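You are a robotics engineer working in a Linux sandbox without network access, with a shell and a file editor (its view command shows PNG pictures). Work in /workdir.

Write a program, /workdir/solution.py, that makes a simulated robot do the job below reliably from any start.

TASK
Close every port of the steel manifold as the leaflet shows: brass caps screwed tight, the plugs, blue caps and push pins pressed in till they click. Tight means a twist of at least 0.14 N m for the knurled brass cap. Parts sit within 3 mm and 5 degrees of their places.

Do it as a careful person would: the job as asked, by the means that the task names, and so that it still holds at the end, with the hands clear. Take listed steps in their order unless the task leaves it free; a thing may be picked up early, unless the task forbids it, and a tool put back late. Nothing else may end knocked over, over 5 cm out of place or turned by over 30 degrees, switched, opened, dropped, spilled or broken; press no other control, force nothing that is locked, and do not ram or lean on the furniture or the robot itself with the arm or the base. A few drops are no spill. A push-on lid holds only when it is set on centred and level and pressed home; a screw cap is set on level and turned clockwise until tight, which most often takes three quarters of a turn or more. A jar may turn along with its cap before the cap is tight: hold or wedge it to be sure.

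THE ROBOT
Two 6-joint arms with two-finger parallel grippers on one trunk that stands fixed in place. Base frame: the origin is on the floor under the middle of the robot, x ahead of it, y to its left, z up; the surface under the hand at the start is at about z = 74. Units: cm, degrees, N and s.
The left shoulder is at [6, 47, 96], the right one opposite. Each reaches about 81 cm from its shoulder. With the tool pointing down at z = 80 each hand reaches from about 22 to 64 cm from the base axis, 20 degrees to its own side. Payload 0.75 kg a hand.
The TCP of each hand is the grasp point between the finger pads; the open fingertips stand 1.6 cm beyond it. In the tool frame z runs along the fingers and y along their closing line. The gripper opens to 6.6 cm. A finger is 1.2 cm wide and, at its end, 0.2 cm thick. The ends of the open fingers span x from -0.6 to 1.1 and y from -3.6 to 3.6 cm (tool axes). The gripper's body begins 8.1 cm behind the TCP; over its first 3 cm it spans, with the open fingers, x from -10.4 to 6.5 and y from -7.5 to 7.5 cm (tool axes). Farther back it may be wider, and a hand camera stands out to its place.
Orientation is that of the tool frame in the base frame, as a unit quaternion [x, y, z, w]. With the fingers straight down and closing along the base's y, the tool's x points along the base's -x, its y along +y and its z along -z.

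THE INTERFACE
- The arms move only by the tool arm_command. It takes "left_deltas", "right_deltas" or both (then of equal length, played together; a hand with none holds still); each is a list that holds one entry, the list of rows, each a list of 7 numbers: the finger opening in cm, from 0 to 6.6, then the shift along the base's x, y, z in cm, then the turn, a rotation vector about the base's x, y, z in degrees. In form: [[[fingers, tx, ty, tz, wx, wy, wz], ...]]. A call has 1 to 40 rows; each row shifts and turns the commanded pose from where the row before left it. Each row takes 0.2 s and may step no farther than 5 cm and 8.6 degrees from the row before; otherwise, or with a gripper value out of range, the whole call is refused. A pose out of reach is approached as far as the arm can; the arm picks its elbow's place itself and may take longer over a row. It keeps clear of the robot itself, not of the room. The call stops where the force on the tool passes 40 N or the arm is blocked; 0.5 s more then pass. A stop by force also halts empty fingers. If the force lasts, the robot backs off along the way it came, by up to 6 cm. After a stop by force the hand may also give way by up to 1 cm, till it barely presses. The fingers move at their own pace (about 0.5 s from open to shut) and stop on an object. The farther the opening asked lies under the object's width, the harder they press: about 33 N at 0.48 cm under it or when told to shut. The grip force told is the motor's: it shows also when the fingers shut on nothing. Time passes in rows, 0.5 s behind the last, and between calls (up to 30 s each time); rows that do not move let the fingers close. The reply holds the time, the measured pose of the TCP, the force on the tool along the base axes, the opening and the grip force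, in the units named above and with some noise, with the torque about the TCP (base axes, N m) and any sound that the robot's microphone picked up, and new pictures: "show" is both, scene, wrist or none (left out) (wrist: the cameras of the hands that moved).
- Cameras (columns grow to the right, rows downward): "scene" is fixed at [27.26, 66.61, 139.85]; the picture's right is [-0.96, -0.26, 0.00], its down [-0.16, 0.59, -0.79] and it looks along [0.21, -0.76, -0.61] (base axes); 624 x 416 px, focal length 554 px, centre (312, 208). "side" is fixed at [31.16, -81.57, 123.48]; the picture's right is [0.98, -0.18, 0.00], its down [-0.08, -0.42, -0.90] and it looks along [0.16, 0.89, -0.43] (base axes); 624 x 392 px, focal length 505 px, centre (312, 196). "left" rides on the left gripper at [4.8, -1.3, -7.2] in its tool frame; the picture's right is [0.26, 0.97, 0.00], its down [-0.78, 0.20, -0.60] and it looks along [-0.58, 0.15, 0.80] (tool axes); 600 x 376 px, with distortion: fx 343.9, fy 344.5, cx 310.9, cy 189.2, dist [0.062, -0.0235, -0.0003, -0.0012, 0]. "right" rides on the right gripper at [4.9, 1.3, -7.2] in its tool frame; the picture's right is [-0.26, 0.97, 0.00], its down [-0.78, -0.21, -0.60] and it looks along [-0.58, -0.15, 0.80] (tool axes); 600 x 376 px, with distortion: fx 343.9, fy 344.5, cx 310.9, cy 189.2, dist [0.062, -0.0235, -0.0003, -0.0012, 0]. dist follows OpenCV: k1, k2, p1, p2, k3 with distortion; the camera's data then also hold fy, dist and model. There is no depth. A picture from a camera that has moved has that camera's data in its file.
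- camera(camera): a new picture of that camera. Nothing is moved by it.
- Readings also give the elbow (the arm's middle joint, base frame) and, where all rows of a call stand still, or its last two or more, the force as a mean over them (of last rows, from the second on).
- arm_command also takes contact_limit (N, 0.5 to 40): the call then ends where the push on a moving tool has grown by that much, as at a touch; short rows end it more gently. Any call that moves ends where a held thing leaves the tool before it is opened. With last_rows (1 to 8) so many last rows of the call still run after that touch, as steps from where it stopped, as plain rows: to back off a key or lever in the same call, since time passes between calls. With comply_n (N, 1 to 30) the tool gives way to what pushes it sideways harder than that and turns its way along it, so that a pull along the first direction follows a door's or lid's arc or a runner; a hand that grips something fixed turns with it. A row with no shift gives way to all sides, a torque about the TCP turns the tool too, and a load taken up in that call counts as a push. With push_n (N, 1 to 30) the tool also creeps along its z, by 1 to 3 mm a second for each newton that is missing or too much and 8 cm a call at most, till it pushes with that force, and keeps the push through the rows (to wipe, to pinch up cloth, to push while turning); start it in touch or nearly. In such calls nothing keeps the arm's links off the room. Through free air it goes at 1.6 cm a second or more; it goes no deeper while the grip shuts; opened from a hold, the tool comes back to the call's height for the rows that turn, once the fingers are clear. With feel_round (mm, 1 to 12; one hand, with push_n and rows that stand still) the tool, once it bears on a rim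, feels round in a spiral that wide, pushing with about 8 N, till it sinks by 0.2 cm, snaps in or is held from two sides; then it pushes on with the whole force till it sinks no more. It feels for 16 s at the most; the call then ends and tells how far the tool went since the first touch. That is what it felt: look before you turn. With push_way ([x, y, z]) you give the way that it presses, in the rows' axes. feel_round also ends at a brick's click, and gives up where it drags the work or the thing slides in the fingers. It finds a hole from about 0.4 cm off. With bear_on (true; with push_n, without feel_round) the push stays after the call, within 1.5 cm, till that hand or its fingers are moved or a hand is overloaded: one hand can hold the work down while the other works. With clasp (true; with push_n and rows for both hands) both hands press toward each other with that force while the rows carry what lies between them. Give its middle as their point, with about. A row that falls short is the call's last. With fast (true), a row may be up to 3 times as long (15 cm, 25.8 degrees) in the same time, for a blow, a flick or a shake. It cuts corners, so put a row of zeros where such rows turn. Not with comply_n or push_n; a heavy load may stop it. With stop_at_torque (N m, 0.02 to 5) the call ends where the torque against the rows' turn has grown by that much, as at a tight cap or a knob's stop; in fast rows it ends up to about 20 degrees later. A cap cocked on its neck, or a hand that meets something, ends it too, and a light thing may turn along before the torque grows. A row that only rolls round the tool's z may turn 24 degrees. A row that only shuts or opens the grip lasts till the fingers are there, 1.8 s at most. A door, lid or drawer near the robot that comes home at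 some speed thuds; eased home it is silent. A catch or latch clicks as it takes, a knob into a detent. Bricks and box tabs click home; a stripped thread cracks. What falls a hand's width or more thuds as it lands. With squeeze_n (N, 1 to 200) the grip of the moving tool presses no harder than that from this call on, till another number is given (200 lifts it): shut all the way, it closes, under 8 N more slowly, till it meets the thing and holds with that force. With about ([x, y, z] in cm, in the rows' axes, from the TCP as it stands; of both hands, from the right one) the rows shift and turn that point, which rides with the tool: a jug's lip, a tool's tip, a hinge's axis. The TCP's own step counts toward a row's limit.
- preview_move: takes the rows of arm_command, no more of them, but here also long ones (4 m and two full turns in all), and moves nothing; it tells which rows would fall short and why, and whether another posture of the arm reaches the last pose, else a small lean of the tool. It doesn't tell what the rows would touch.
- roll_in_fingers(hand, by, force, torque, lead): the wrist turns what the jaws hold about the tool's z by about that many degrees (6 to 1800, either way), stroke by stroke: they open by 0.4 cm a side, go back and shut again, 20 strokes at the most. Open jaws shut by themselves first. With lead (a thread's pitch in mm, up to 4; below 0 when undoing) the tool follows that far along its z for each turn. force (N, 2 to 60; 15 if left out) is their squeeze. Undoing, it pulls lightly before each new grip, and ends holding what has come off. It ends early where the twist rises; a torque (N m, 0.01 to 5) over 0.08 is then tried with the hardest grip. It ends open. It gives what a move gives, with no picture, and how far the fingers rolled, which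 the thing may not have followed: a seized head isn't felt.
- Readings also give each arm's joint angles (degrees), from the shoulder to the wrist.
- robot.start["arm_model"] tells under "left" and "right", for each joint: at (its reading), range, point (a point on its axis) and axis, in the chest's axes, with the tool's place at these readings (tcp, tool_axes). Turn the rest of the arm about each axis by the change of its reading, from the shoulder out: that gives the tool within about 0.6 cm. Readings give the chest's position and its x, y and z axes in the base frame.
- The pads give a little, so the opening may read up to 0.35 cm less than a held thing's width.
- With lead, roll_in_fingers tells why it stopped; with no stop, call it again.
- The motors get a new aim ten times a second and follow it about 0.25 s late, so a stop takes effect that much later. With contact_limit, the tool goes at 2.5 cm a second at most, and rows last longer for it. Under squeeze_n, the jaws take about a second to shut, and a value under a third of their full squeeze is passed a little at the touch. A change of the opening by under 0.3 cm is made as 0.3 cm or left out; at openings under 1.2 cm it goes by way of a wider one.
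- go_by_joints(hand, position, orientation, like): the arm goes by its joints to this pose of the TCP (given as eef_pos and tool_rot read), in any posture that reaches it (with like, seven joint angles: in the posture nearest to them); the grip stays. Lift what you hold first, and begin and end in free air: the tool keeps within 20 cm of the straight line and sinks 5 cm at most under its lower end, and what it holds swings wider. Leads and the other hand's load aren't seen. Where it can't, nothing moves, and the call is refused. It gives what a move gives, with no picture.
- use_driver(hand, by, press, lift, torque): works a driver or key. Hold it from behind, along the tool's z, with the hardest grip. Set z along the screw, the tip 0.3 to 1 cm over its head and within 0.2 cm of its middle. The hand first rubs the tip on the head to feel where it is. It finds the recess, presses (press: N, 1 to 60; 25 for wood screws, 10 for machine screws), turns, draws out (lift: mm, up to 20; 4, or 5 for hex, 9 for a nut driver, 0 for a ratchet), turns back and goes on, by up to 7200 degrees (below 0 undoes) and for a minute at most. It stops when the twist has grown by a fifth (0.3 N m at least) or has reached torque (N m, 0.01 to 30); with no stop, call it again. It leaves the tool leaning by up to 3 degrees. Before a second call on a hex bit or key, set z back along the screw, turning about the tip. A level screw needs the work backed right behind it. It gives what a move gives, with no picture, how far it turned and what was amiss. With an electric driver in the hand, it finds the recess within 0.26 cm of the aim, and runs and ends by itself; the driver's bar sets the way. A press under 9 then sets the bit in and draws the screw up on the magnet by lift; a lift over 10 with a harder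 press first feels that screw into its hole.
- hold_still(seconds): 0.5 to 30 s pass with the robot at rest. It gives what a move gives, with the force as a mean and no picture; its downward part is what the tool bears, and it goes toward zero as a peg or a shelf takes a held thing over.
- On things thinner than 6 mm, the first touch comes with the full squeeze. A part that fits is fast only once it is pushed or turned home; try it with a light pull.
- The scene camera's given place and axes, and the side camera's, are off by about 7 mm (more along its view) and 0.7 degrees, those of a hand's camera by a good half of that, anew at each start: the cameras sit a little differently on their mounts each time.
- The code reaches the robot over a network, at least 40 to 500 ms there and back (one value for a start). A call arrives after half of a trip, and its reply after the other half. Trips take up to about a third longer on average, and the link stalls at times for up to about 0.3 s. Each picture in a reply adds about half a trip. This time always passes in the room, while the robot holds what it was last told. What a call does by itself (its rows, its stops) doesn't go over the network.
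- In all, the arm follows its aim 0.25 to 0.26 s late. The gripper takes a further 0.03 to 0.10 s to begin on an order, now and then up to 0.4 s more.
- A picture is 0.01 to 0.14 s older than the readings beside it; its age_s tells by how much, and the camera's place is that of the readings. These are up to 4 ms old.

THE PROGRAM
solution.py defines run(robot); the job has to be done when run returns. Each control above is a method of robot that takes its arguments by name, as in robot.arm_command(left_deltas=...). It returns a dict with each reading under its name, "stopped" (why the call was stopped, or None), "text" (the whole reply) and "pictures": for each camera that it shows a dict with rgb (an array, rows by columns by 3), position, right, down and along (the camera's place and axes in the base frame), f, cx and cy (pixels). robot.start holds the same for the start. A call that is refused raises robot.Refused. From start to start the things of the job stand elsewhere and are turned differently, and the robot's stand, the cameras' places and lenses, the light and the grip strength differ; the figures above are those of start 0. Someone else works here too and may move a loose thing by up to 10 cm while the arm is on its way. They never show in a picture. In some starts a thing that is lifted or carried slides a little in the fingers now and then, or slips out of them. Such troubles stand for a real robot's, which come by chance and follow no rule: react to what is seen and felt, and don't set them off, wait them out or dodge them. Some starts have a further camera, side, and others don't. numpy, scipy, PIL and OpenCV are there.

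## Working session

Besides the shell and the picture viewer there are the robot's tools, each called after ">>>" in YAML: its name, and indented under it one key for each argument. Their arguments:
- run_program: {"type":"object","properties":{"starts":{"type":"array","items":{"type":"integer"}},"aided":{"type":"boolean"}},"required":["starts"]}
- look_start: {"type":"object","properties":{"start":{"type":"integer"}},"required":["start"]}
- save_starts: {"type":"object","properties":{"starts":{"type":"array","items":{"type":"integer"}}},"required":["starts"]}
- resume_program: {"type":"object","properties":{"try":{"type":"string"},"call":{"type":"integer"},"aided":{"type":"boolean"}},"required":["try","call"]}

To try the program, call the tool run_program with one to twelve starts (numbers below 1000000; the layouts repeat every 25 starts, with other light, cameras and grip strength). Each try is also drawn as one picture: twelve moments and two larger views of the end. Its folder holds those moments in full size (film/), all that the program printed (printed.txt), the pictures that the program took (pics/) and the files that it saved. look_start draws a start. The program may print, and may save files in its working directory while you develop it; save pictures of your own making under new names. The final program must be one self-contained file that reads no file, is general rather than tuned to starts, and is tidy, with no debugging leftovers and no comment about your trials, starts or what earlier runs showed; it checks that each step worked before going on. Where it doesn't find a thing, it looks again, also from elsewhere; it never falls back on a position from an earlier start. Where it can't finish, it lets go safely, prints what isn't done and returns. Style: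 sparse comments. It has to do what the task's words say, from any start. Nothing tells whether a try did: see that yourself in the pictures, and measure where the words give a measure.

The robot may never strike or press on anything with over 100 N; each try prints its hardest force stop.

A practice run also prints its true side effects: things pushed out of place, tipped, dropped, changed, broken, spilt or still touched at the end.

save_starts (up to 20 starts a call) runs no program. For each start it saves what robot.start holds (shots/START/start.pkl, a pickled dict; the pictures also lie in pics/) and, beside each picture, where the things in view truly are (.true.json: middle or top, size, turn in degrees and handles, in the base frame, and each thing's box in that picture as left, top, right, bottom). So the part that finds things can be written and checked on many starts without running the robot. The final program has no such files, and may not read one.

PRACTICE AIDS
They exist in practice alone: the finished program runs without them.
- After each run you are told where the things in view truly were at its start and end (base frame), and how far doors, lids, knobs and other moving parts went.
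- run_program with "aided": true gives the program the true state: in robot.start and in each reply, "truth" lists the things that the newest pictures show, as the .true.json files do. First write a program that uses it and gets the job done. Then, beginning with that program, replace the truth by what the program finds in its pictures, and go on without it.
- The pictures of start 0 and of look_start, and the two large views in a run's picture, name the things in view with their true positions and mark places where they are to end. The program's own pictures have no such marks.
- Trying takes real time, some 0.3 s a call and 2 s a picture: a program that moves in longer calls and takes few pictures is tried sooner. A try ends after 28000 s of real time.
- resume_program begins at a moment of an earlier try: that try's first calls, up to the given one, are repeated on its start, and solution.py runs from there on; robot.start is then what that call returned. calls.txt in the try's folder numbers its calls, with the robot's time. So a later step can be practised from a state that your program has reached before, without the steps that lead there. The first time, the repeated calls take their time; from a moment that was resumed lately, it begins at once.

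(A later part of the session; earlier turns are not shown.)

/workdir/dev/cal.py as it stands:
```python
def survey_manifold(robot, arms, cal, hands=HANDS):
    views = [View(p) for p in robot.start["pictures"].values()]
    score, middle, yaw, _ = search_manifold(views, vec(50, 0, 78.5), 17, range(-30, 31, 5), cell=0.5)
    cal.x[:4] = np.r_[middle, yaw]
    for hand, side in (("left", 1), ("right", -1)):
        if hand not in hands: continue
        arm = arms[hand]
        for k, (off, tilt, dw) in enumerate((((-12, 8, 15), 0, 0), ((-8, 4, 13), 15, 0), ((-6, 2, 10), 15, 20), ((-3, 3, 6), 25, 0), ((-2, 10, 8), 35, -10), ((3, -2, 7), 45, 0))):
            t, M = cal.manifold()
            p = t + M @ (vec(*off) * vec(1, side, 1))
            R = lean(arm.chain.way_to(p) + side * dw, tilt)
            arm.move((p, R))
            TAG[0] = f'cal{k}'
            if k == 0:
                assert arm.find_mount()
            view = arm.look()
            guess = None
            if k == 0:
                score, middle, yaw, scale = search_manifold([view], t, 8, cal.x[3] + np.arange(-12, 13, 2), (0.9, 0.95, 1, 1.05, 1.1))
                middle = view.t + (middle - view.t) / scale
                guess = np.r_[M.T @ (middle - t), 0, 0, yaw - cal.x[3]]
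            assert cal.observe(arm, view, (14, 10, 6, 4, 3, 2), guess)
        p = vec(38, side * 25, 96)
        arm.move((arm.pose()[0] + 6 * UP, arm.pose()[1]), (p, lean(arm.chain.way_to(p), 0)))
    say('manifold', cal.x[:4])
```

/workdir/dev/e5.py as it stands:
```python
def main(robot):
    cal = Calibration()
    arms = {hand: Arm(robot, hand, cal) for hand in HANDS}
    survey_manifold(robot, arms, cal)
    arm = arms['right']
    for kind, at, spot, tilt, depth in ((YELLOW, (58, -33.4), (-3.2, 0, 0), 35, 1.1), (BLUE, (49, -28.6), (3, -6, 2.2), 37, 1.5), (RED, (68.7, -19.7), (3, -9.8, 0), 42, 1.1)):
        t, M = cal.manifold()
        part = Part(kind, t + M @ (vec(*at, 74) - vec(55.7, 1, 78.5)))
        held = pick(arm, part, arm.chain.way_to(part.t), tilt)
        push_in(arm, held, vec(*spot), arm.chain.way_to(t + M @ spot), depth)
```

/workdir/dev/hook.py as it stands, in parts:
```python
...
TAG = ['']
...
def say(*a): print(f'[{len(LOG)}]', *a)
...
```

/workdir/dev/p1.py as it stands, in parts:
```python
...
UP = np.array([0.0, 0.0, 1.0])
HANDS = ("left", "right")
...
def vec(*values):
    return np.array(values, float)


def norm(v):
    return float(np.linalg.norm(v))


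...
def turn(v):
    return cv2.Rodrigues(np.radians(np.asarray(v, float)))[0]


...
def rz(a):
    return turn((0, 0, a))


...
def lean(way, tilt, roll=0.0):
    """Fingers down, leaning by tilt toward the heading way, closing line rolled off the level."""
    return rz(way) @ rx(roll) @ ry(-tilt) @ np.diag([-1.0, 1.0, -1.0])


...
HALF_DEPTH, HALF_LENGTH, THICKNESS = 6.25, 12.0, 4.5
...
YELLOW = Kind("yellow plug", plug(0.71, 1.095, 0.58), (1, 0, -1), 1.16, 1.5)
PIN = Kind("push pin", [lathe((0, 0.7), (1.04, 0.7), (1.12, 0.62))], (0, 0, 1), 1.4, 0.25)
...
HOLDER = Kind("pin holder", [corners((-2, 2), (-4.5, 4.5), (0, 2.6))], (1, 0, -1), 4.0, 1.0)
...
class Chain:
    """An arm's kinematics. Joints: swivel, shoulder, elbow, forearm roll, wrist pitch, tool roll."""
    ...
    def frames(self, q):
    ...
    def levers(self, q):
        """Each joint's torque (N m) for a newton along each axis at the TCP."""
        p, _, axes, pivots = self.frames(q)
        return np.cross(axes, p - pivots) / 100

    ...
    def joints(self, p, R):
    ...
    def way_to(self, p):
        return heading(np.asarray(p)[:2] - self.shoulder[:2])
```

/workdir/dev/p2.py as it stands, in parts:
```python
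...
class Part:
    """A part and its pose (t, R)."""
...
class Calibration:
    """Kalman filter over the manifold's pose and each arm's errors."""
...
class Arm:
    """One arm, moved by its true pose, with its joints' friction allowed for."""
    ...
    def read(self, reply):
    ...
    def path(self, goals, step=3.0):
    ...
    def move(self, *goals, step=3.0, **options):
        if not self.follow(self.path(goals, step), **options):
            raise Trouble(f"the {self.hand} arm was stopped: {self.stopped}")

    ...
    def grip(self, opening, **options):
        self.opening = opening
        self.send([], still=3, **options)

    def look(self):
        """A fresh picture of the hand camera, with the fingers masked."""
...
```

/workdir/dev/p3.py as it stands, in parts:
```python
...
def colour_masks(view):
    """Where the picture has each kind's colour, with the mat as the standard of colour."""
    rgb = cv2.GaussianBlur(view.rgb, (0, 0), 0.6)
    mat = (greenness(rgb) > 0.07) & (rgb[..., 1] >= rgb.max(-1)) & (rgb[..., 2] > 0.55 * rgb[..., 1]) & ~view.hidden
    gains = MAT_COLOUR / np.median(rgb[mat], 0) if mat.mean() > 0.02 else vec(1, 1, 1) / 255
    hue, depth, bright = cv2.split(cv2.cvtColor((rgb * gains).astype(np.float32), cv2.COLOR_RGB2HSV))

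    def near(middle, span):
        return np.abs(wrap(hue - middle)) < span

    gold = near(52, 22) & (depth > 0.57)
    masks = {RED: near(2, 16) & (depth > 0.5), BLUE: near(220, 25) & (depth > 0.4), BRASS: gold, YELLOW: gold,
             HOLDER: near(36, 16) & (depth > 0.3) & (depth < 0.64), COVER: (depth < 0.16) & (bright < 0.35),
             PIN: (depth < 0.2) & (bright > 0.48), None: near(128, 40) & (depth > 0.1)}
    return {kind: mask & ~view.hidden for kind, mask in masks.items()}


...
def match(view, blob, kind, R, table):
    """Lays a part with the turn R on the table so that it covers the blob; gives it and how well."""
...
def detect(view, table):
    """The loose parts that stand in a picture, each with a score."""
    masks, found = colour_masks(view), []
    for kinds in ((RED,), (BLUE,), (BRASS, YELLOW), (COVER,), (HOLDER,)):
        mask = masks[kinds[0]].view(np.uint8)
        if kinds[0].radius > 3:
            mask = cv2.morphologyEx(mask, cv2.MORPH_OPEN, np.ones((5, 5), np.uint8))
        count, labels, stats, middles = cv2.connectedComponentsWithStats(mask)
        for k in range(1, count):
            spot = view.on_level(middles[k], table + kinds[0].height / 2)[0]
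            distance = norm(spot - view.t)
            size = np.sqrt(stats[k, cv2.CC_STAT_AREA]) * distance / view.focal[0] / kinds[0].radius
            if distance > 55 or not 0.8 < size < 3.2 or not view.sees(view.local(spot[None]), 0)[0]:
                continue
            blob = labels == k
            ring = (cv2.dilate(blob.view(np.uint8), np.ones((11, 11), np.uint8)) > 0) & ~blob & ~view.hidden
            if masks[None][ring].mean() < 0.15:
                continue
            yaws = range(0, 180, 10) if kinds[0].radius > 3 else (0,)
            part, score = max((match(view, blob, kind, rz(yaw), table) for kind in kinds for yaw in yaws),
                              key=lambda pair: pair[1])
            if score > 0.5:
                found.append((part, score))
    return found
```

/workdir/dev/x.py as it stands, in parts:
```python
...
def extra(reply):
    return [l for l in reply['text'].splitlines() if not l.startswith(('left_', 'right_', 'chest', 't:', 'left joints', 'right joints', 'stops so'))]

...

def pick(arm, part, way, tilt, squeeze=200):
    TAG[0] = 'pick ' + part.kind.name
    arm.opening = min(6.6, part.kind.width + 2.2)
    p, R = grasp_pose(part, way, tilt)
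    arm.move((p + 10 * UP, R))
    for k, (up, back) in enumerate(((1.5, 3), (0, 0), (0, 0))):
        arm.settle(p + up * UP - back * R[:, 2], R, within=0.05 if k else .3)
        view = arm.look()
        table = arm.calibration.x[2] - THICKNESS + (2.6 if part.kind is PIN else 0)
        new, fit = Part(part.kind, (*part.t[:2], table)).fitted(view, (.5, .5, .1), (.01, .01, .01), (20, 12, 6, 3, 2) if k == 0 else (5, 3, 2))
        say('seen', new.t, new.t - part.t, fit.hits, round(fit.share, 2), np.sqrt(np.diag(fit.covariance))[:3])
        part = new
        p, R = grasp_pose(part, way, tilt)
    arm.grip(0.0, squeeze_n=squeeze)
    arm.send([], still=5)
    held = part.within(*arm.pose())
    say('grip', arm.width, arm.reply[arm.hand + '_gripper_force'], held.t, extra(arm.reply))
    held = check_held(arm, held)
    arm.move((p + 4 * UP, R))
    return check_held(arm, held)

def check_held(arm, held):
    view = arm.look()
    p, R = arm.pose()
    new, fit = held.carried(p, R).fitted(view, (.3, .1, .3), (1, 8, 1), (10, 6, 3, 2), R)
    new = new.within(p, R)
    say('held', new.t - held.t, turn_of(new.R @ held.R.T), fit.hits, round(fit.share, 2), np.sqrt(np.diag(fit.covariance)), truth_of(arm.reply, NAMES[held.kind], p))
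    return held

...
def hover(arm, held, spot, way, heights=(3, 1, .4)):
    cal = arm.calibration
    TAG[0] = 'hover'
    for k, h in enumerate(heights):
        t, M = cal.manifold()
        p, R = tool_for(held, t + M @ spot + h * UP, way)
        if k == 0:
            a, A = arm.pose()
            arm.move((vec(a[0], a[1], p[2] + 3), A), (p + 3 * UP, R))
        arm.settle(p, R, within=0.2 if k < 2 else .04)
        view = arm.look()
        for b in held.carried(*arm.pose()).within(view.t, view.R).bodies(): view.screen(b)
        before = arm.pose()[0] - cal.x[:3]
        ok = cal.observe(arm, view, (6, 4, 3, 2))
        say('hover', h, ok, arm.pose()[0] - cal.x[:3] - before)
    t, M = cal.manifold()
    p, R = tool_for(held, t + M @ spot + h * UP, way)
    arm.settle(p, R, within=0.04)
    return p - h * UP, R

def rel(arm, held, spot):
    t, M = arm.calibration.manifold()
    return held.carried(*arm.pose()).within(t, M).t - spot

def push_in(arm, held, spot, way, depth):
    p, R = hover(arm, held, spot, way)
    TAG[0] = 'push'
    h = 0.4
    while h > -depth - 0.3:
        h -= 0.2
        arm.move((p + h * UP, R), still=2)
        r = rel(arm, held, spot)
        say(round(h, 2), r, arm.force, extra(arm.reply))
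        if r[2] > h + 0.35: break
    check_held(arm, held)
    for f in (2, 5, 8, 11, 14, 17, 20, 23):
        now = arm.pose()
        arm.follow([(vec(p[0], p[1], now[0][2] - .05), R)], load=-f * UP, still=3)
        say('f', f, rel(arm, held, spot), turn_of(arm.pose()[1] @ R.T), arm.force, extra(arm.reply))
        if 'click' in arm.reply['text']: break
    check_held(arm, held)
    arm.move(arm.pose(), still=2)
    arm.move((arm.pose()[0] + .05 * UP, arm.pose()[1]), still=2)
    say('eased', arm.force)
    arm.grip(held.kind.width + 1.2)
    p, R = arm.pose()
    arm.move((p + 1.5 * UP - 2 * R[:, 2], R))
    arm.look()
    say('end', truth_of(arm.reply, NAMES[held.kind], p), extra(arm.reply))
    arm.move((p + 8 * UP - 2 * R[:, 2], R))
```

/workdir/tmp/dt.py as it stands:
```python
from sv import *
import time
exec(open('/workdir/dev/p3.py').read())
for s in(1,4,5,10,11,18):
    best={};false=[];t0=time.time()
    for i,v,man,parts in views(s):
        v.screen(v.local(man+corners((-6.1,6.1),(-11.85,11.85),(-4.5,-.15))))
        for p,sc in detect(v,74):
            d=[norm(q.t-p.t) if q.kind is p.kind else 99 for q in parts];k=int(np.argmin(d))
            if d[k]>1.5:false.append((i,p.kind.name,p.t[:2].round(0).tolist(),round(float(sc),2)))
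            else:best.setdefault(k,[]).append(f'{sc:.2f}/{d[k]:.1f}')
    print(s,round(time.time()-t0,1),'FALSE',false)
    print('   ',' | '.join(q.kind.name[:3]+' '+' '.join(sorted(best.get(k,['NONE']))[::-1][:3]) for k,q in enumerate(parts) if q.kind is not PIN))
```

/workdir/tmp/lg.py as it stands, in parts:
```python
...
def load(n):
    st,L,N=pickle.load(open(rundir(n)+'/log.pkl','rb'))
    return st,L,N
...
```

View /workdir/tmp/a.png

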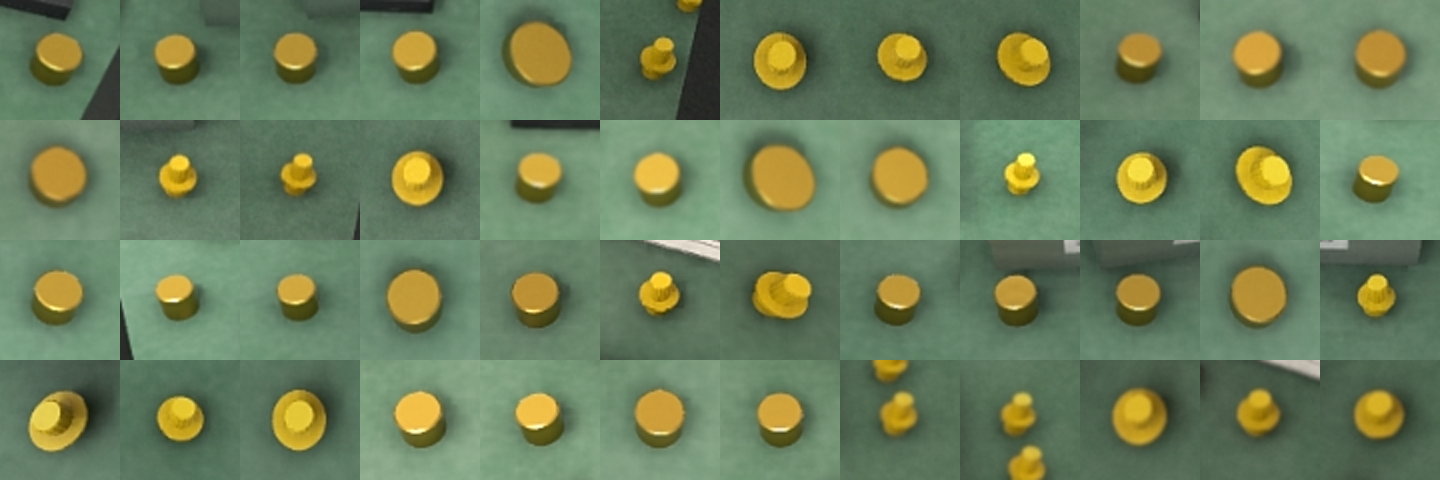

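```bash
cd /workdir; python3 - <<'E'
s=open('dev/p3.py').read()
s=s.replace("gold = near(52, 22) & (depth > 0.57)","gold = near(52, 22) & (depth > 0.57) | near(78, 28) & (depth > 0.42)")
s=s.replace('''    return {kind: mask & ~view.hidden for kind, mask in masks.items()}
''','''    yellowness = (hue - 45.8) / 4 + (depth - 0.75) / 0.1 + (bright - 0.76) / 0.2
    return {kind: mask & ~view.hidden for kind, mask in masks.items()}, bright, yellowness
''')
s=s.replace("    masks, found = colour_masks(view), []\n","    (masks, bright, yellowness), found = colour_masks(view), []\n")
s=s.replace('''            part, score = max((match(view, blob, kind, rz(yaw), table) for kind in kinds for yaw in yaws),
                              key=lambda pair: pair[1])
''','''            bonus = 0.08 * np.median(yellowness[blob & (bright >= np.median(bright[blob]))])
            part, score = max((match(view, blob, kind, rz(yaw), table) for kind in kinds for yaw in yaws),
                              key=lambda pair: pair[1] + bonus * (pair[0].kind is YELLOW))
''')
open('dev/p3.py','w').write(s)
E
cd tmp; python3 dt.py | cut -c1-60,230-400
```

```text
1 0.8 FALSE [(40, 'cover', [51.0, 65.0], 0.51)]
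    cov 0.93/0.3 0.92/0.1 0.91/0.2 | red 0.93/0.1 0.50/0.3 | 0.97/0.1 0.96/0.1 0.77/0.2 | bra 0.95/0.2 0.92/0.1 0.89/0.1 | bra 0.91/0.1 0.87/0.1 0.87/0.1 | pin 0.79/0.1
4 1.0 FALSE [(32, 'cover', [34.0, 64.0], 0.5)]
    cov 0.97/0.1 0.94/0.2 0.94/0.2 | red 0.94/0.1 0.93/0.1 0 0.98/0.1 0.97/0.1 | bra 0.87/0.1 0.84/0.2 | bra 0.94/0.1 0.89/0.1 0.82/0.0 | pin 0.82/0.3 0.82/0.1 0.79/0.3
5 0.9 FALSE [(36, 'yellow plug', [48.0, 26.0], 0.69), (38, '
    cov 0.95/0.1 0.91/0.1 0.89/0.2 | red 0.95/0.1 0.88/0.1 00.1 | blu 0.97/0.1 0.94/0.1 | bra 0.93/0.1 0.86/0.1 0.84/0.0 | bra 0.91/0.1 0.85/0.1 | pin 0.79/0.2 0.71/0.4
10 0.8 FALSE []
    cov 0.93/0.2 0.92/0.2 0.90/0.2 | red 0.92/0.0 | red 0.9687/0.1 | bra 0.93/0.2 0.85/0.1 0.83/0.2 | pin 0.82/0.2 0.80/0.2
11 0.9 FALSE []
    cov 0.92/0.1 0.92/0.0 0.91/0.1 | red 0.91/0.1 0.91/0.0 | 0.97/0.1 | bra 0.94/0.1 0.89/0.1 0.86/0.0 | bra 0.93/0.1 0.85/0.1 | pin 0.81/0.3 0.79/0.1 0.77/0.2
18 0.9 FALSE []
    cov 0.91/0.1 0.90/0.1 0.90/0.0 | red 0.93/0.1 0.67/0.2 | | bra 0.89/0.2 0.88/0.1 | bra 0.94/0.1 0.89/0.1 0.87/0.1 | pin 0.80/0.3 0.79/0.3 0.67/0.5
```

```bash
cd /workdir; python3 - <<'E'
s=open('dev/x.py').read()
s=s.replace('''def pick(arm, part, way, tilt, squeeze=200):
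    TAG[0] = 'pick ' + part.kind.name
''','''def refind(arm, part):
    R = lean(arm.chain.way_to(part.t), 15)
    arm.opening = 6.6
    arm.move((part.t - 27 * R @ arm.mount[1][:, 2] - R @ arm.mount[0], R))
    kind = HOLDER if part.kind is PIN else part.kind
    found = [p for p, s in detect(arm.look(), arm.calibration.x[2] - THICKNESS) if p.kind is kind and s > .6]
    if part.kind is PIN: found = [Part(PIN, found[0].t + found[0].R @ vec(0, y, 2.6)) for y in (-2.2, 2.2)]
    return min(found, key=lambda p: norm(p.t - part.t))

def pick(arm, part, tilt, squeeze=200):
    TAG[0] = 'pick ' + part.kind.name
    part = refind(arm, part)
    way = arm.chain.way_to(part.t)
''')
s=s.replace('''        part = new
''','''        if fit.share < .5: return arm.move((p + 10 * UP, R)) or pick(arm, part, tilt, squeeze)
        part = new
''')
i=s.index("    h = 0.4\n    while");j=s.index("    check_held(arm, held)\n    for f")
s=s[:i]+'''    arm.move((p - (depth - .1) * UP, R), step=.25, still=2)
    say('down', rel(arm, held, spot), arm.force, extra(arm.reply))
'''+s[j:]
s=s.replace("arm.grip(held.kind.width + 1.2)","arm.grip(held.kind.width + 1.0)")
open('dev/x.py','w').write(s)
s=open('dev/e5.py').read()
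s=s.replace("pick(arm, part, arm.chain.way_to(part.t), tilt)","pick(arm, part, tilt)")
open('dev/e5.py','w').write(s)
s=open('dev/cal.py').read()
s=s.replace("assert cal.observe","cal.observe")
open('dev/cal.py','w').write(s)
E
dev/mk p1.py p2.py p3.py cal.py x.py e5.py
```

```text
(no output)
```

>>> run_program:
  starts: [0]
  aided: true

```text
start 0: the program ran to its end; ended at 288 s after 197 calls; force stops 0; side effects: none; picture: runs/010_start0/film.png
truly, at the start (base frame, cm): valve face cover middle [59.1, 23.6, 74.7], turned -94.0 degrees; large port plug middle [68.7, -9.1, 75.3], turned -77.0 degrees; large port plug middle [68.7, -19.7, 75.3], turned -106.0 degrees; small port plug middle [54.7, -17.3, 75.3], turned -106.0 degrees; small port plug middle [60.0, -24.0, 75.3], turned -63.0 degrees; small port plug middle [58.0, -33.4, 75.3], turned -85.0 degrees; thread cap middle [41.6, -13.3, 74.8], turned -110.0 degrees; thread cap middle [49.0, -28.6, 74.8], turned -75.0 degrees; knurled brass cap middle [35.6, 11.0, 74.9], turned -79.0 degrees; knurled brass cap middle [48.2, 23.0, 74.9], turned -63.0 degrees; push pin middle [67.0, 28.2, 76.2], turned -80.0 degrees; push pin middle [67.8, 23.9, 76.2], turned -80.0 degrees; steel manifold middle [55.7, 1.0, 77.3], turned -90.0 degrees
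truly, at the end (base frame, cm): valve face cover middle [59.1, 23.6, 74.7], turned -94.0 degrees; large port plug middle [68.7, -9.1, 75.3], turned -77.0 degrees; large port plug middle [58.7, -8.8, 78.7], turned -91.0 degrees; small port plug middle [54.7, -17.3, 75.3], turned -106.0 degrees; small port plug middle [60.0, -24.0, 75.3], turned -63.0 degrees; small port plug middle [52.5, 1.0, 78.7], turned -54.0 degrees; thread cap middle [41.6, -13.3, 74.8], turned -110.0 degrees; thread cap middle [58.7, -5.0, 80.2], turned -62.0 degrees; knurled brass cap middle [35.6, 11.0, 74.9], turned -79.0 degrees; knurled brass cap middle [48.2, 23.0, 74.9], turned -63.0 degrees; push pin middle [67.0, 28.2, 76.2], turned -80.0 degrees; push pin middle [67.8, 23.9, 76.2], turned -80.0 degrees; steel manifold middle [55.7, 1.0, 77.3], turned -90.0 degrees; leaflet middle [82.3, -2.1, 87.3], turned -88.0 degrees; push pin holder middle [67.4, 26.0, 75.3], turned -80.0 degrees; lid middle [87.7, -35.0, 89.3], turned -80.0 degrees
0.02  0.04 -1.29] [ 0.06 -0.1   0.02] [-7.14 -4.81  4.8 ] []
[126] f 5 [ 0.01  0.03 -1.3 ] [0.02 0.   0.04] [-8.41 -6.67  7.92] []
[127] f 8 [ 0.02  0.09 -1.38] [ 0.2  -0.17  0.04] [ 1.26  1.72 13.83] ['heard: snap']
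[128] f 11 [ 0.01  0.09 -1.38] [ 0.23 -0.27  0.03] [-2.78 -1.17 15.61] []
[129] f 14 [ 0.02  0.1  -1.37] [ 0.16 -0.06  0.06] [-6.27 -4.42 17.57] []
[130] f 17 [ 0.01  0.09 -1.37] [ 0.19 -0.05 -0.05] [ 2.93  3.58 18.59] []
[131] f 20 [ 0.02  0.09 -1.38] [ 0.19 -0.17  0.04] [ 7.61  7.11 23.06] []
[132] f 23 [ 0.02  0.1  -1.39] [ 0.09 -0.2   0.01] [-2.97 -1.61 25.58] []
[133] held [-0.01 -0.08 -0.  ] [ 0.07 -0.83 -0.15] 57 0.9 [0.01 0.01 0.03 0.75 0.65 0.85] ([58.7, -5.0, 80.2], -61.0, 0, [79.3, 81.0])
[135] eased [-3.03 -1.22  0.84]
[138] end ([58.7, -5.0, 80.2], -62.0, 0, [79.3, 81.0]) []
[144] seen [ 68.84 -19.63  74.01] [-0.    0.02 -0.01] 54 0.84 [0.03 0.01 0.02]
[150] seen [ 68.83 -19.63  74.02] [-0.01 -0.    0.01] 81 0.74 [0.02 0.01 0.01]
[157] seen [ 68.83 -19.62  74.05] [0.01 0.01 0.03] 85 0.79 [0.02 0.01 0.01]
[159] grip 1.36 32.6 [ 1.79 -0.02  2.97] []
[160] held [-0.06 -0.    0.01] [ 0.26 -0.2  -0.02] 59 0.82 [0.01 0.01 0.03 0.67 0.66 0.73] ([68.7, -19.6, 75.3], -106.0, 0, [74.0, 76.6])
[162] held [-0.07 -0.    0.02] [ 0.05 -0.21 -0.22] 56 0.79 [0.01 0.01 0.02 0.68 0.73 0.73] ([68.8, -19.7, 79.3], -106.0, 0, [78.0, 80.6])
[165] hover 3 True [-0.    0.01  0.01]
[168] hover 1 True [ 0.01  0.   -0.03]
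[175] hover 0.4 True [ 0.02 -0.    0.  ]
[181] down [ 0.22  0.12 -0.45] [-8.54 -5.94  7.29] []
[182] held [ 0.1   0.01 -0.27] [-0.24 13.05  0.12] 33 0.46 [0.02 0.01 0.05 0.8  0.94 0.74] ([58.8, -8.7, 79.4], -93.0, 6, [77.9, 80.9])
[183] f 2 [ 0.15  0.07 -0.46] [ 0.28 -0.35 -0.1 ] [ 8.    4.18 -1.01] []
[184] f 5 [ 0.1   0.05 -0.43] [ 0.2  -0.1  -0.11] [9.24 6.68 0.06] []
[185] f 8 [ 0.07  0.03 -0.43] [-0.11 -0.24  0.15] [9.   5.07 4.28] []
[186] f 11 [-0.01 -0.05 -0.73] [-0.15  0.01  0.04] [ 5.92  3.72 12.17] []
[187] f 14 [-0.05 -0.1  -1.22] [-0.33  0.22 -0.01] [ 0.88  0.35 16.46] ['heard: snap']
[188] f 17 [-0.01 -0.09 -1.26] [-0.36  0.05  0.21] [-2.31 -2.87 24.21] []
[189] f 20 [-0.02 -0.09 -1.28] [-0.05  0.31 -0.14] [-4.67 -4.59 26.84] []
[190] f 23 [-0.02 -0.08 -1.32] [ 0.12  0.25 -0.22] [ 4.3   1.61 29.22] []
[191] held [-0.22  0.   -0.07] [ 0.15  0.91 -0.09] 22 0.33 [0.02 0.01 0.04 0.77 1.43 0.79] ([58.7, -8.8, 78.7], -91.0, 0, [77.4, 79.9])
[193] eased [1.12 0.58 2.66]
[196] end ([58.7, -8.8, 78.7], -91.0, 0, [77.4, 80.0]) []
cpu 4
```

```bash
cd /workdir; head -c 5200 runs/010*/printed.txt | cut -c1-220
```

```text
[28] manifold [55.79  1.02 78.53  0.08]
[33] seen [ 58.06 -33.45  74.06] [-0.02  0.04  0.03] 54 0.83 [0.04 0.01 0.03]
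[40] seen [ 58.04 -33.46  74.07] [-0.02 -0.01  0.01] 67 0.8 [0.02 0.   0.02]
[47] seen [ 58.06 -33.47  74.06] [ 0.01 -0.01 -0.01] 63 0.76 [0.02 0.   0.02]
[49] grip 1.07 33.0 [ 1.59 -0.24  3.05] []
[50] held [-0.03  0.28 -0.06] [-0.78 -0.95  0.49] 41 0.85 [0.01 0.01 0.05 0.67 0.8  0.84] ([57.9, -33.2, 75.3], -85.0, 1, [74.0, 76.6])
[52] held [-0.01  0.28 -0.05] [-0.84  0.04  0.52] 39 0.8 [0.01 0.01 0.04 0.66 0.81 0.85] ([58.0, -33.3, 79.4], -86.0, 2, [78.1, 80.7])
[55] hover 3 True [ 0.   -0.    0.02]
[57] hover 1 True [ 0.01 -0.01 -0.01]
[64] hover 0.4 True [-0.01  0.01  0.  ]
[71] down [ 0.31 -0.04 -0.13] [-5.66 -5.42  9.63] []
[72] held [ 0.07  0.24 -0.14] [-0.11  2.97 -0.06] 38 0.76 [0.01 0.01 0.05 0.68 0.85 0.83] ([52.6, 1.1, 79.7], -55.0, 3, [78.3, 81.0])
[73] f 2 [ 0.26 -0.07 -0.27] [-0.25 -0.66  0.21] [2.83 2.03 3.9 ] []
[74] f 5 [ 0.24 -0.08 -0.3 ] [-0.29 -0.56  0.22] [0.97 0.18 4.46] []
[75] f 8 [ 0.26 -0.09 -0.33] [-0.12 -0.6   0.14] [6.1  6.12 7.54] []
[76] f 11 [ 0.21 -0.14 -1.14] [-0.32 -0.42  0.08] [ 5.6   4.9  14.86] ['heard: snap']
[77] f 14 [ 0.23 -0.11 -1.19] [-0.08 -0.43  0.12] [-0.83 -1.3  23.06] []
[78] f 17 [ 0.23 -0.13 -1.21] [-0.19 -0.36  0.  ] [-8.18 -9.5  24.83] []
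[79] f 20 [ 0.22 -0.14 -1.25] [-0.22 -0.38  0.1 ] [ 0.95  0.57 27.3 ] []
[80] f 23 [ 0.2  -0.17 -1.31] [-0.26 -0.28  0.12] [-7.84 -8.8  30.61] []
[81] held [-0.2   0.23 -0.08] [-0.23 -1.51  0.13] 19 0.42 [0.03 0.01 0.06 0.85 2.91 0.93] ([52.5, 1.0, 78.6], -55.0, 0, [77.4, 79.9])
[83] eased [0.51 1.15 9.05]
[86] end ([52.5, 1.0, 78.7], -54.0, 0, [77.4, 79.9]) []
[92] seen [ 49.09 -28.6   73.96] [-0.    0.01 -0.06] 68 0.86 [0.03 0.01 0.02]
[96] seen [ 49.09 -28.62  74.  ] [ 0.   -0.01  0.04] 78 0.82 [0.02 0.01 0.01]
[99] seen [ 49.09 -28.6   74.03] [-0.    0.01  0.03] 78 0.83 [0.02 0.01 0.01]
[101] grip 2.26 33.4 [0.84 0.07 2.15] []
[102] held [-0.01 -0.09 -0.02] [ 0.31 -0.65 -0.33] 57 0.92 [0.01 0.01 0.03 0.74 0.66 0.85] ([49.0, -28.7, 74.9], -75.0, 0, [74.0, 75.7])
[104] held [-0.02 -0.09 -0.02] [ 0.19 -0.79 -0.2 ] 60 0.97 [0.01 0.01 0.03 0.73 0.62 0.84] ([49.1, -28.6, 79.2], -75.0, 0, [78.3, 80.1])
[107] hover 3 True [0.02 0.01 0.02]
[109] hover 1 True [-0.01  0.02 -0.  ]
[116] hover 0.4 True [-0.01 -0.01  0.  ]
[123] down [-0.06  0.05 -1.29] [-5.53 -3.43  3.19] []
[124] held [-0.01 -0.09  0.01] [-0.02 -1.21  0.08] 46 0.73 [0.02 0.01 0.04 0.78 0.73 0.87] ([58.7, -5.0, 80.3], -59.0, 0, [79.4, 81.1])
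[125] f 2 [-0.02  0.04 -1.29] [ 0.06 -0.1   0.02] [-7.14 -4.81  4.8 ] []
[126] f 5 [ 0.01  0.03 -1.3 ] [0.02 0.   0.04] [-8.41 -6.67  7.92] []
[127] f 8 [ 0.02  0.09 -1.38] [ 0.2  -0.17  0.04] [ 1.26  1.72 13.83] ['heard: snap']
[128] f 11 [ 0.01  0.09 -1.38] [ 0.23 -0.27  0.03] [-2.78 -1.17 15.61] []
[129] f 14 [ 0.02  0.1  -1.37] [ 0.16 -0.06  0.06] [-6.27 -4.42 17.57] []
[130] f 17 [ 0.01  0.09 -1.37] [ 0.19 -0.05 -0.05] [ 2.93  3.58 18.59] []
[131] f 20 [ 0.02  0.09 -1.38] [ 0.19 -0.17  0.04] [ 7.61  7.11 23.06] []
[132] f 23 [ 0.02  0.1  -1.39] [ 0.09 -0.2   0.01] [-2.97 -1.61 25.58] []
[133] held [-0.01 -0.08 -0.  ] [ 0.07 -0.83 -0.15] 57 0.9 [0.01 0.01 0.03 0.75 0.65 0.85] ([58.7, -5.0, 80.2], -61.0, 0, [79.3, 81.0])
[135] eased [-3.03 -1.22  0.84]
[138] end ([58.7, -5.0, 80.2], -62.0, 0, [79.3, 81.0]) []
[144] seen [ 68.84 -19.63  74.01] [-0.    0.02 -0.01] 54 0.84 [0.03 0.01 0.02]
[150] seen [ 68.83 -19.63  74.02] [-0.01 -0.    0.01] 81 0.74 [0.02 0.01 0.01]
[157] seen [ 68.83 -19.62  74.05] [0.01 0.01 0.03] 85 0.79 [0.02 0.01 0.01]
[159] grip 1.36 32.6 [ 1.79 -0.02  2.97] []
[160] held [-0.06 -0.    0.01] [ 0.26 -0.2  -0.02] 59 0.82 [0.01 0.01 0.03 0.67 0.66 0.73] ([68.7, -19.6, 75.3], -106.0, 0, [74.0, 76.6])
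[162] held [-0.07 -0.    0.02] [ 0.05 -0.21 -0.22] 56 0.79 [0.01 0.01 0.02 0.68 0.73 0.73] ([68.8, -19.7, 79.3], -106.0, 0, [78.0, 80.6])
[165] hover 3 True [-0.    0.01  0.01]
[168] hover 1 True [ 0.01  0.   -0.03]
[175] hover 0.4 True [ 0.02 -0.    0.  ]
[181] down [ 0.22  0.12 -0.45] [-8.54 -5.94  7.29] []
[182] held [ 0.1   0.01 -0.27] [-0.24 13.05  0.12] 33 0.46 [0.02 0.01 0.05 0.8  0.94 0.74] ([58.8, -8.7, 79.4], -93.0, 6, [77.9, 80.9])
[183] f 2 [ 0.15  0.07 -0.46] [ 0.28 -0.35 -0.1 ] [ 8.    4.18 -1.01] []
[184] f 5 [ 0.1   0.05 -0.43] [ 0.2  -0.1  -0.11] [9.24 6.68 0.06] []
[185] f 8 [ 0.07  0.03 -0.43] [-0.11 -0.24  0.15] [9.   5.07 4.28] []
[186] f 11 [-0.01 -0.05 -0.73] [-0.15  0.01  0.04] [ 5.92  3.72 12.17] []
[187] f 14 [-0.05 -0.1  -1.22] [-0.33  0.22 -0.01] [ 0.88  0.35 16.46] ['heard: snap']
[188] f 17 [-0.01 -0.09 -1.26] [-0.36  0.05  0.21] [-2.31 -2.87 24.21] []
[189] f 20 [-0.02 -0.09 -1.28] [-0.05  0.31 -0.14] [-4.67 -4.59 26.84] []
[190] f 23 [-0.02 -0.08 -1.32] [ 0.12  0.25 -0.22] [ 4.3   1.61 29.22] []
[191] held [-0.22  0.   -0.07] [ 0.15  0.91 -0.09] 22 0.33 [0.02 0.01 0.04 0.77 1.43 0.79] ([58.7, -8.8, 78.7], -91.0, 0, [77.4, 79.9])
[193] eased [1.12 0.58 2.66]
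[196] end ([58.7, -8.8, 78.7], -91.0, 0, [77.4, 80.0]) []
cpu 4
```

```bash
cd /workdir; cat > tmp/tr.py <<'E'
import sys; sys.path.insert(0,'/workdir/tmp')
from lg import *
exec(open('/workdir/dev/p1.py').read());exec(open('/workdir/dev/p2.py').read())
np.set_printoptions(precision=2,suppress=True,linewidth=200)
def trace(run,hand):
    st,L,N=load(run);ch=Chain(st['arm_model'][hand],st['chest position'])
    def pose(r):return np.array(r[hand+'_eef_pos']),Rotation.from_quat(r[hand+'_tool_rot']).as_matrix()
    p,R=pose(st);out=[]
    for i,(n,tag,kw,r,_) in enumerate(L):
        if hand+'_deltas' in kw:
            rows=kw[hand+'_deltas'][0];A=[]
            for row in rows:p=p+row[1:4];R=turn(row[4:])@R;A.append(ch.joints(p,R))
            q=ch.joints(*pose(r));F=np.array(r.get(hand+'_mean force',r[hand+'_wrist_force']))
            fr=ch.frames(q);tau=ch.levers(q)@F+fr[2]@np.array(r[hand+'_torque'])
            out.append((i+1,tag,len(rows),A,q,tau,r['t'],-vec(0,1.85,1.9,0,1.3,0)*ch.levers(q)[:,2]))
            if r['stopped']:p,R=pose(r)
    return out
if __name__=='__main__':
    T=trace(sys.argv[1],sys.argv[2]);lo,hi=int(sys.argv[3]),int(sys.argv[4])
    for a,b in zip(T,T[1:]):
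        if lo<=b[0]<=hi:
            k=[0,1,2,4]
            print(b[0],b[2],'dA',(b[3][-1]-a[3][-1])[k],'dq',(b[4]-a[4])[k],'lag',(b[3][-1]+b[7]-b[4])[k],'tau',b[5][k],'q',b[4][3:5].round(0))
E
python3 tmp/tr.py 10 right 163 181; python3 tmp/tr.py 10 right 57 71
```

```text
163 9 dA [ 12.87 -12.88  11.39   1.62] dq [ 12.8  -12.84  10.82   2.08] lag [ 0.34 -0.15  0.82 -0.46] tau [-0.19  0.88 -2.54 -1.56] q [-2. 24.]
164 4 dA [-0.86  4.47  1.2  -3.73] dq [-0.68  2.73  1.68 -4.24] lag [0.16 1.58 0.32 0.05] tau [ 0.97 -2.34 -1.85 -0.62] q [ 0. 20.]
165 1 dA [0. 0. 0. 0.] dq [-0.02  0.01  0.05 -0.06] lag [0.18 1.58 0.27 0.1 ] tau [ 0.84 -2.03 -1.54 -0.5 ] q [ 0. 20.]
166 3 dA [ 0.8   2.11  0.05 -1.85] dq [ 0.08  2.01  0.24 -1.8 ] lag [0.9  1.68 0.07 0.05] tau [-1.34 -1.81 -1.21 -0.33] q [-1. 18.]
167 2 dA [ 0.26  0.01 -0.77 -0.15] dq [ 0.37  0.17 -0.09 -0.28] lag [ 0.79  1.52 -0.61  0.19] tau [-0.47 -0.2   2.39  1.43] q [-2. 18.]
168 1 dA [0. 0. 0. 0.] dq [-0.02  0.02 -0.09  0.08] lag [ 0.81  1.5  -0.51  0.1 ] tau [-0.9  -0.37  2.08  1.3 ] q [-1. 18.]
169 2 dA [-0.48  0.62  0.78 -0.63] dq [-0.01  0.56 -0.04 -0.37] lag [ 0.34  1.57  0.3  -0.16] tau [-0.72 -1.26 -0.46 -0.01] q [-1. 18.]
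170 2 dA [-0.08 -0.84  0.22 -0.26] dq [ 0.06 -0.05  0.21 -0.42] lag [ 0.21  0.77  0.31 -0.  ] tau [-0.06 -0.71 -1.96 -0.89] q [-2. 17.]
171 2 dA [-0.14 -0.52 -0.24  0.32] dq [-0.08  0.    0.04  0.21] lag [0.14 0.25 0.03 0.11] tau [ 0.79  1.47 -0.76 -0.67] q [-1. 17.]
172 2 dA [-0.07 -0.38 -0.5  -0.09] dq [-0.01  0.   -0.25 -0.07] lag [ 0.09 -0.13 -0.22  0.09] tau [0.62 2.76 0.91 0.25] q [-1. 17.]
173 2 dA [-0.05 -0.06  0.79  0.11] dq [-0.14 -0.16  0.16 -0.06] lag [ 0.18 -0.04  0.41  0.26] tau [ 0.16  1.42 -1.85 -1.2 ] q [-1. 17.]
174 2 dA [ 0.48  0.57 -0.01  0.13] dq [0.01 0.01 0.06 0.55] lag [ 0.65  0.52  0.34 -0.16] tau [-0.37  0.66  0.04 -0.13] q [-3. 18.]
175 1 dA [0. 0. 0. 0.] dq [ 0.01 -0.   -0.02  0.02] lag [ 0.64  0.52  0.36 -0.18] tau [-0.89  0.62  0.11 -0.07] q [-3. 18.]
176 2 dA [ 0.08  0.37  0.02 -0.47] dq [ 0.03 -0.04  0.03 -0.79] lag [0.7  0.94 0.36 0.14] tau [ 0.33 -0.62 -1.71 -0.75] q [-1. 17.]
177 2 dA [ 0.04  0.65 -0.17  0.71] dq [ 0.02  0.08 -0.03  0.57] lag [0.72 1.5  0.22 0.28] tau [-1.29 -0.81 -0.18  0.04] q [-2. 18.]
178 2 dA [ 0.03  0.01  0.1  -0.65] dq [ 0.01  0.08  0.02 -0.37] lag [ 0.74  1.43  0.3  -0.  ] tau [-0.16 -2.66 -1.81 -0.57] q [-0. 17.]
179 2 dA [ 0.01 -0.45 -0.06  0.41] dq [-0.    0.    0.07  0.4 ] lag [0.75 0.97 0.16 0.  ] tau [-0.92  0.14  0.03 -0.06] q [-1. 18.]
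180 2 dA [ 0.02 -0.48 -0.51 -0.41] dq [ 0.08  0.02 -0.06 -0.51] lag [ 0.69  0.47 -0.29  0.1 ] tau [0.15 1.45 1.11 0.43] q [-2. 17.]
181 8 dA [-0.41  2.49  0.11 -1.54] dq [-0.09  1.06 -0.04 -1.64] lag [ 0.37  1.91 -0.14  0.2 ] tau [ 0.13 -3.21  0.36  0.55] q [-1. 16.]
57 1 dA [0. 0. 0. 0.] dq [0.05 0.05 0.02 0.07] lag [ 0.63  1.36  0.56 -0.19] tau [-0.18 -1.9  -1.66 -0.63] q [-2. 33.]
58 2 dA [ 0.16  0.65 -0.91 -0.2 ] dq [ 0.1   0.42  0.18 -0.58] lag [ 0.69  1.58 -0.53  0.2 ] tau [-0.73  0.31  2.65  1.91] q [-2. 33.]
59 2 dA [ 0.01  0.17 -0.31  0.35] dq [ 0.01  0.3  -0.49  0.63] lag [ 0.7   1.45 -0.35 -0.09] tau [-0.08 -0.05  2.66  1.96] q [-1. 33.]
60 2 dA [ 0.01 -0.93  1.01 -0.7 ] dq [ 0.02  0.06  0.31 -0.97] lag [0.68 0.46 0.35 0.18] tau [-0.39 -0.2  -2.09 -1.38] q [-2. 32.]
61 2 dA [-0.13 -0.69 -0.72  0.96] dq [-0.02 -0.09  0.21  0.51] lag [ 0.58 -0.14 -0.59  0.63] tau [ 0.13  2.79  0.96 -0.09] q [-1. 33.]
62 2 dA [ 0.   -0.11 -0.35  0.14] dq [ 0.05  0.01 -0.47  0.65] lag [ 0.53 -0.26 -0.47  0.11] tau [-0.02  3.34  1.94  0.48] q [-1. 34.]
63 2 dA [-0.35 -0.11  0.88 -0.54] dq [ 0.02 -0.02 -0.1  -0.46] lag [ 0.16 -0.34  0.51  0.03] tau [ 0.2   0.46 -2.88 -2.13] q [-1. 33.]
64 1 dA [0. 0. 0. 0.] dq [-0.01 -0.04  0.03  0.01] lag [ 0.17 -0.31  0.48  0.03] tau [ 0.31  0.56 -2.75 -2.05] q [-1. 33.]
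65 2 dA [-0.09 -0.11  0.27 -0.13] dq [-0.04 -0.07  0.18 -0.07] lag [ 0.12 -0.35  0.58 -0.03] tau [ 0.28  0.05 -3.11 -2.2 ] q [-1. 33.]
66 2 dA [-0.05  0.01  0.04 -0.02] dq [-0.01  0.03 -0.05 -0.03] lag [ 0.08 -0.37  0.67 -0.02] tau [ 0.3   0.32 -3.12 -2.24] q [-1. 33.]
67 2 dA [-0.04 -0.03  0.1  -0.01] dq [ 0.   -0.24  0.52 -0.28] lag [ 0.04 -0.16  0.24  0.24] tau [ 0.35  1.39 -1.83 -1.71] q [-1. 33.]
68 2 dA [-0.04  1.53 -0.85  0.38] dq [-0.01  0.02 -0.09  0.06] lag [ 0.01  1.35 -0.52  0.56] tau [0.47 0.43 1.37 0.81] q [-1. 33.]
69 2 dA [-0.03  0.2  -0.33  0.21] dq [-0.04  0.02 -0.03  0.12] lag [ 0.02  1.53 -0.81  0.66] tau [0.52 0.46 2.8  1.8 ] q [-1. 33.]
70 2 dA [ 0.08  0.18 -0.3   0.1 ] dq [-0.01  0.2  -0.58  0.41] lag [ 0.11  1.52 -0.53  0.35] tau [0.01 0.59 3.21 2.11] q [-1. 33.]
71 9 dA [ 0.2   1.38  0.97 -1.89] dq [-0.21  0.68  0.16 -1.3 ] lag [ 0.52  2.21  0.27 -0.24] tau [ 0.19 -4.96 -1.26  0.51] q [-1. 32.]
```

```bash
cd /workdir; cat > dev/e7.py <<'E'
def main(robot):
    cal = Calibration()
    arms = {hand: Arm(robot, hand, cal) for hand in HANDS}
    rng = np.random.default_rng(0)
    for hand, side in (("left", 1), ("right", -1)):
        arms[hand].move((vec(34, side * 34, 100), lean(0, 0)))
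    for name, slack in (('old', (0.24, 0.78, 0.40, 0.10, 0.18, 0.30)), ('nowrist', (0.24, 0.9, 0.40, 0, 0, 0.2)), ('less', (0.18, 0.9, 0.28, 0, 0, 0.1)), ('more', (0.3, 0.9, 0.5, 0, 0.08, 0.2))):
        Arm.SLACK = vec(*slack)
        E = []
        for k in range(16):
            hand, side = (("left", 1), ("right", -1))[k % 2]
            arm = arms[hand]
            r, tilt = ((60, 18), (65, 30), (68, 42), (70, 48))[k // 2 % 4]
            way = -side * rng.uniform(20, 30)
            p = arm.chain.shoulder * vec(1, 1, 0) + rz(way) @ vec(r, 0, 86)
            R = lean(way + rng.uniform(-15, 15), tilt)
            arm.move((p + vec(-2, 0, 6) + rng.normal(0, 1, 3), R), (p + 3 * UP, R))
            e = []
            for h in (2.2, 1.6, 1.1, .7, .3, -.4):
                arm.move((p + h * UP, R), step=1)
                e.append(rz(-way) @ (arm.pose()[0] - p - h * UP))
            E.append(e)
        E = np.array(E)
        print(name, 'rms radial', np.sqrt((E[..., 0] ** 2).mean(0)), 'tang', np.sqrt((E[..., 1] ** 2).mean(0)), 'z', np.sqrt((E[..., 2] ** 2).mean(0)), 'max', np.abs(E[:, -2:]).max((0, 1)))
E
dev/mk p1.py p2.py e7.py
```

```text
(no output)
```

>>> run_program:
  starts: [3]

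```text
start 3: the program ran to its end; ended at 510 s after 450 calls; force stops 0; side effects: none; picture: runs/011_start3/film.png
truly, at the start (base frame, cm): valve face cover middle [51.8, 22.6, 74.7], turned -89.0 degrees; large port plug middle [65.9, -19.1, 75.3], turned -84.0 degrees; large port plug middle [63.8, -26.7, 75.3], turned -103.0 degrees; small port plug middle [43.4, -11.9, 75.3], turned -103.0 degrees; small port plug middle [58.2, -22.1, 75.3], turned -64.0 degrees; small port plug middle [58.4, -16.5, 75.3], turned -106.0 degrees; thread cap middle [42.6, -6.2, 74.8], turned -80.0 degrees; thread cap middle [46.4, -19.3, 74.8], turned -99.0 degrees; knurled brass cap middle [37.9, 11.7, 74.9], turned -65.0 degrees; knurled brass cap middle [44.4, 20.0, 74.9], turned -79.0 degrees; push pin middle [66.2, 28.8, 76.2], turned -108.0 degrees; push pin middle [64.8, 24.7, 76.2], turned -108.0 degrees; steel manifold middle [55.7, 1.0, 77.3], turned -90.0 degrees; push pin holder middle [65.5, 26.7, 75.3], turned -108.0 degrees
truly, at the end (base frame, cm): valve face cover middle [51.8, 22.6, 74.7], turned -89.0 degrees; large port plug middle [65.9, -19.1, 75.3], turned -84.0 degrees; large port plug middle [63.8, -26.7, 75.3], turned -103.0 degrees; small port plug middle [43.4, -11.9, 75.3], turned -103.0 degrees; small port plug middle [58.2, -22.1, 75.3], turned -64.0 degrees; thread cap middle [42.6, -6.2, 74.8], turned -80.0 degrees; thread cap middle [46.4, -19.3, 74.8], turned -99.0 degrees; knurled brass cap middle [37.9, 11.7, 74.9], turned -65.0 degrees; knurled brass cap middle [44.4, 20.0, 74.9], turned -79.0 degrees; push pin middle [66.2, 28.8, 76.2], turned -108.0 degrees; push pin middle [64.8, 24.7, 76.2],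 turned -108.0 degrees; push pin holder middle [65.5, 26.7, 75.3], turned -108.0 degrees; leaflet middle [80.6, -1.2, 87.3], turned -88.0 degrees; steel manifold middle [55.7, 1.0, 77.3], turned -90.0 degrees; penetrating oil can middle [87.7, -35.0, 82.1], turned -80.0 degrees; lid middle [87.7, -35.0, 89.3], turned -80.0 degrees
old rms radial [0.11 0.16 0.13 0.09 0.13 0.15] tang [0.1  0.1  0.08 0.07 0.06 0.11] z [0.19 0.29 0.17 0.18 0.19 0.34] max [0.33 0.31 0.83]
nowrist rms radial [0.09 0.15 0.11 0.11 0.08 0.13] tang [0.14 0.16 0.11 0.12 0.1  0.09] z [0.14 0.24 0.2  0.21 0.18 0.25] max [0.28 0.3  0.52]
less rms radial [0.09 0.1  0.08 0.13 0.11 0.1 ] tang [0.11 0.12 0.13 0.08 0.08 0.08] z [0.18 0.18 0.16 0.19 0.22 0.22] max [0.26 0.16 0.55]
more rms radial [0.12 0.09 0.09 0.1  0.14 0.14] tang [0.27 0.17 0.11 0.13 0.08 0.07] z [0.27 0.19 0.27 0.25 0.27 0.28] max [0.34 0.16 0.87]
cpu 3
```

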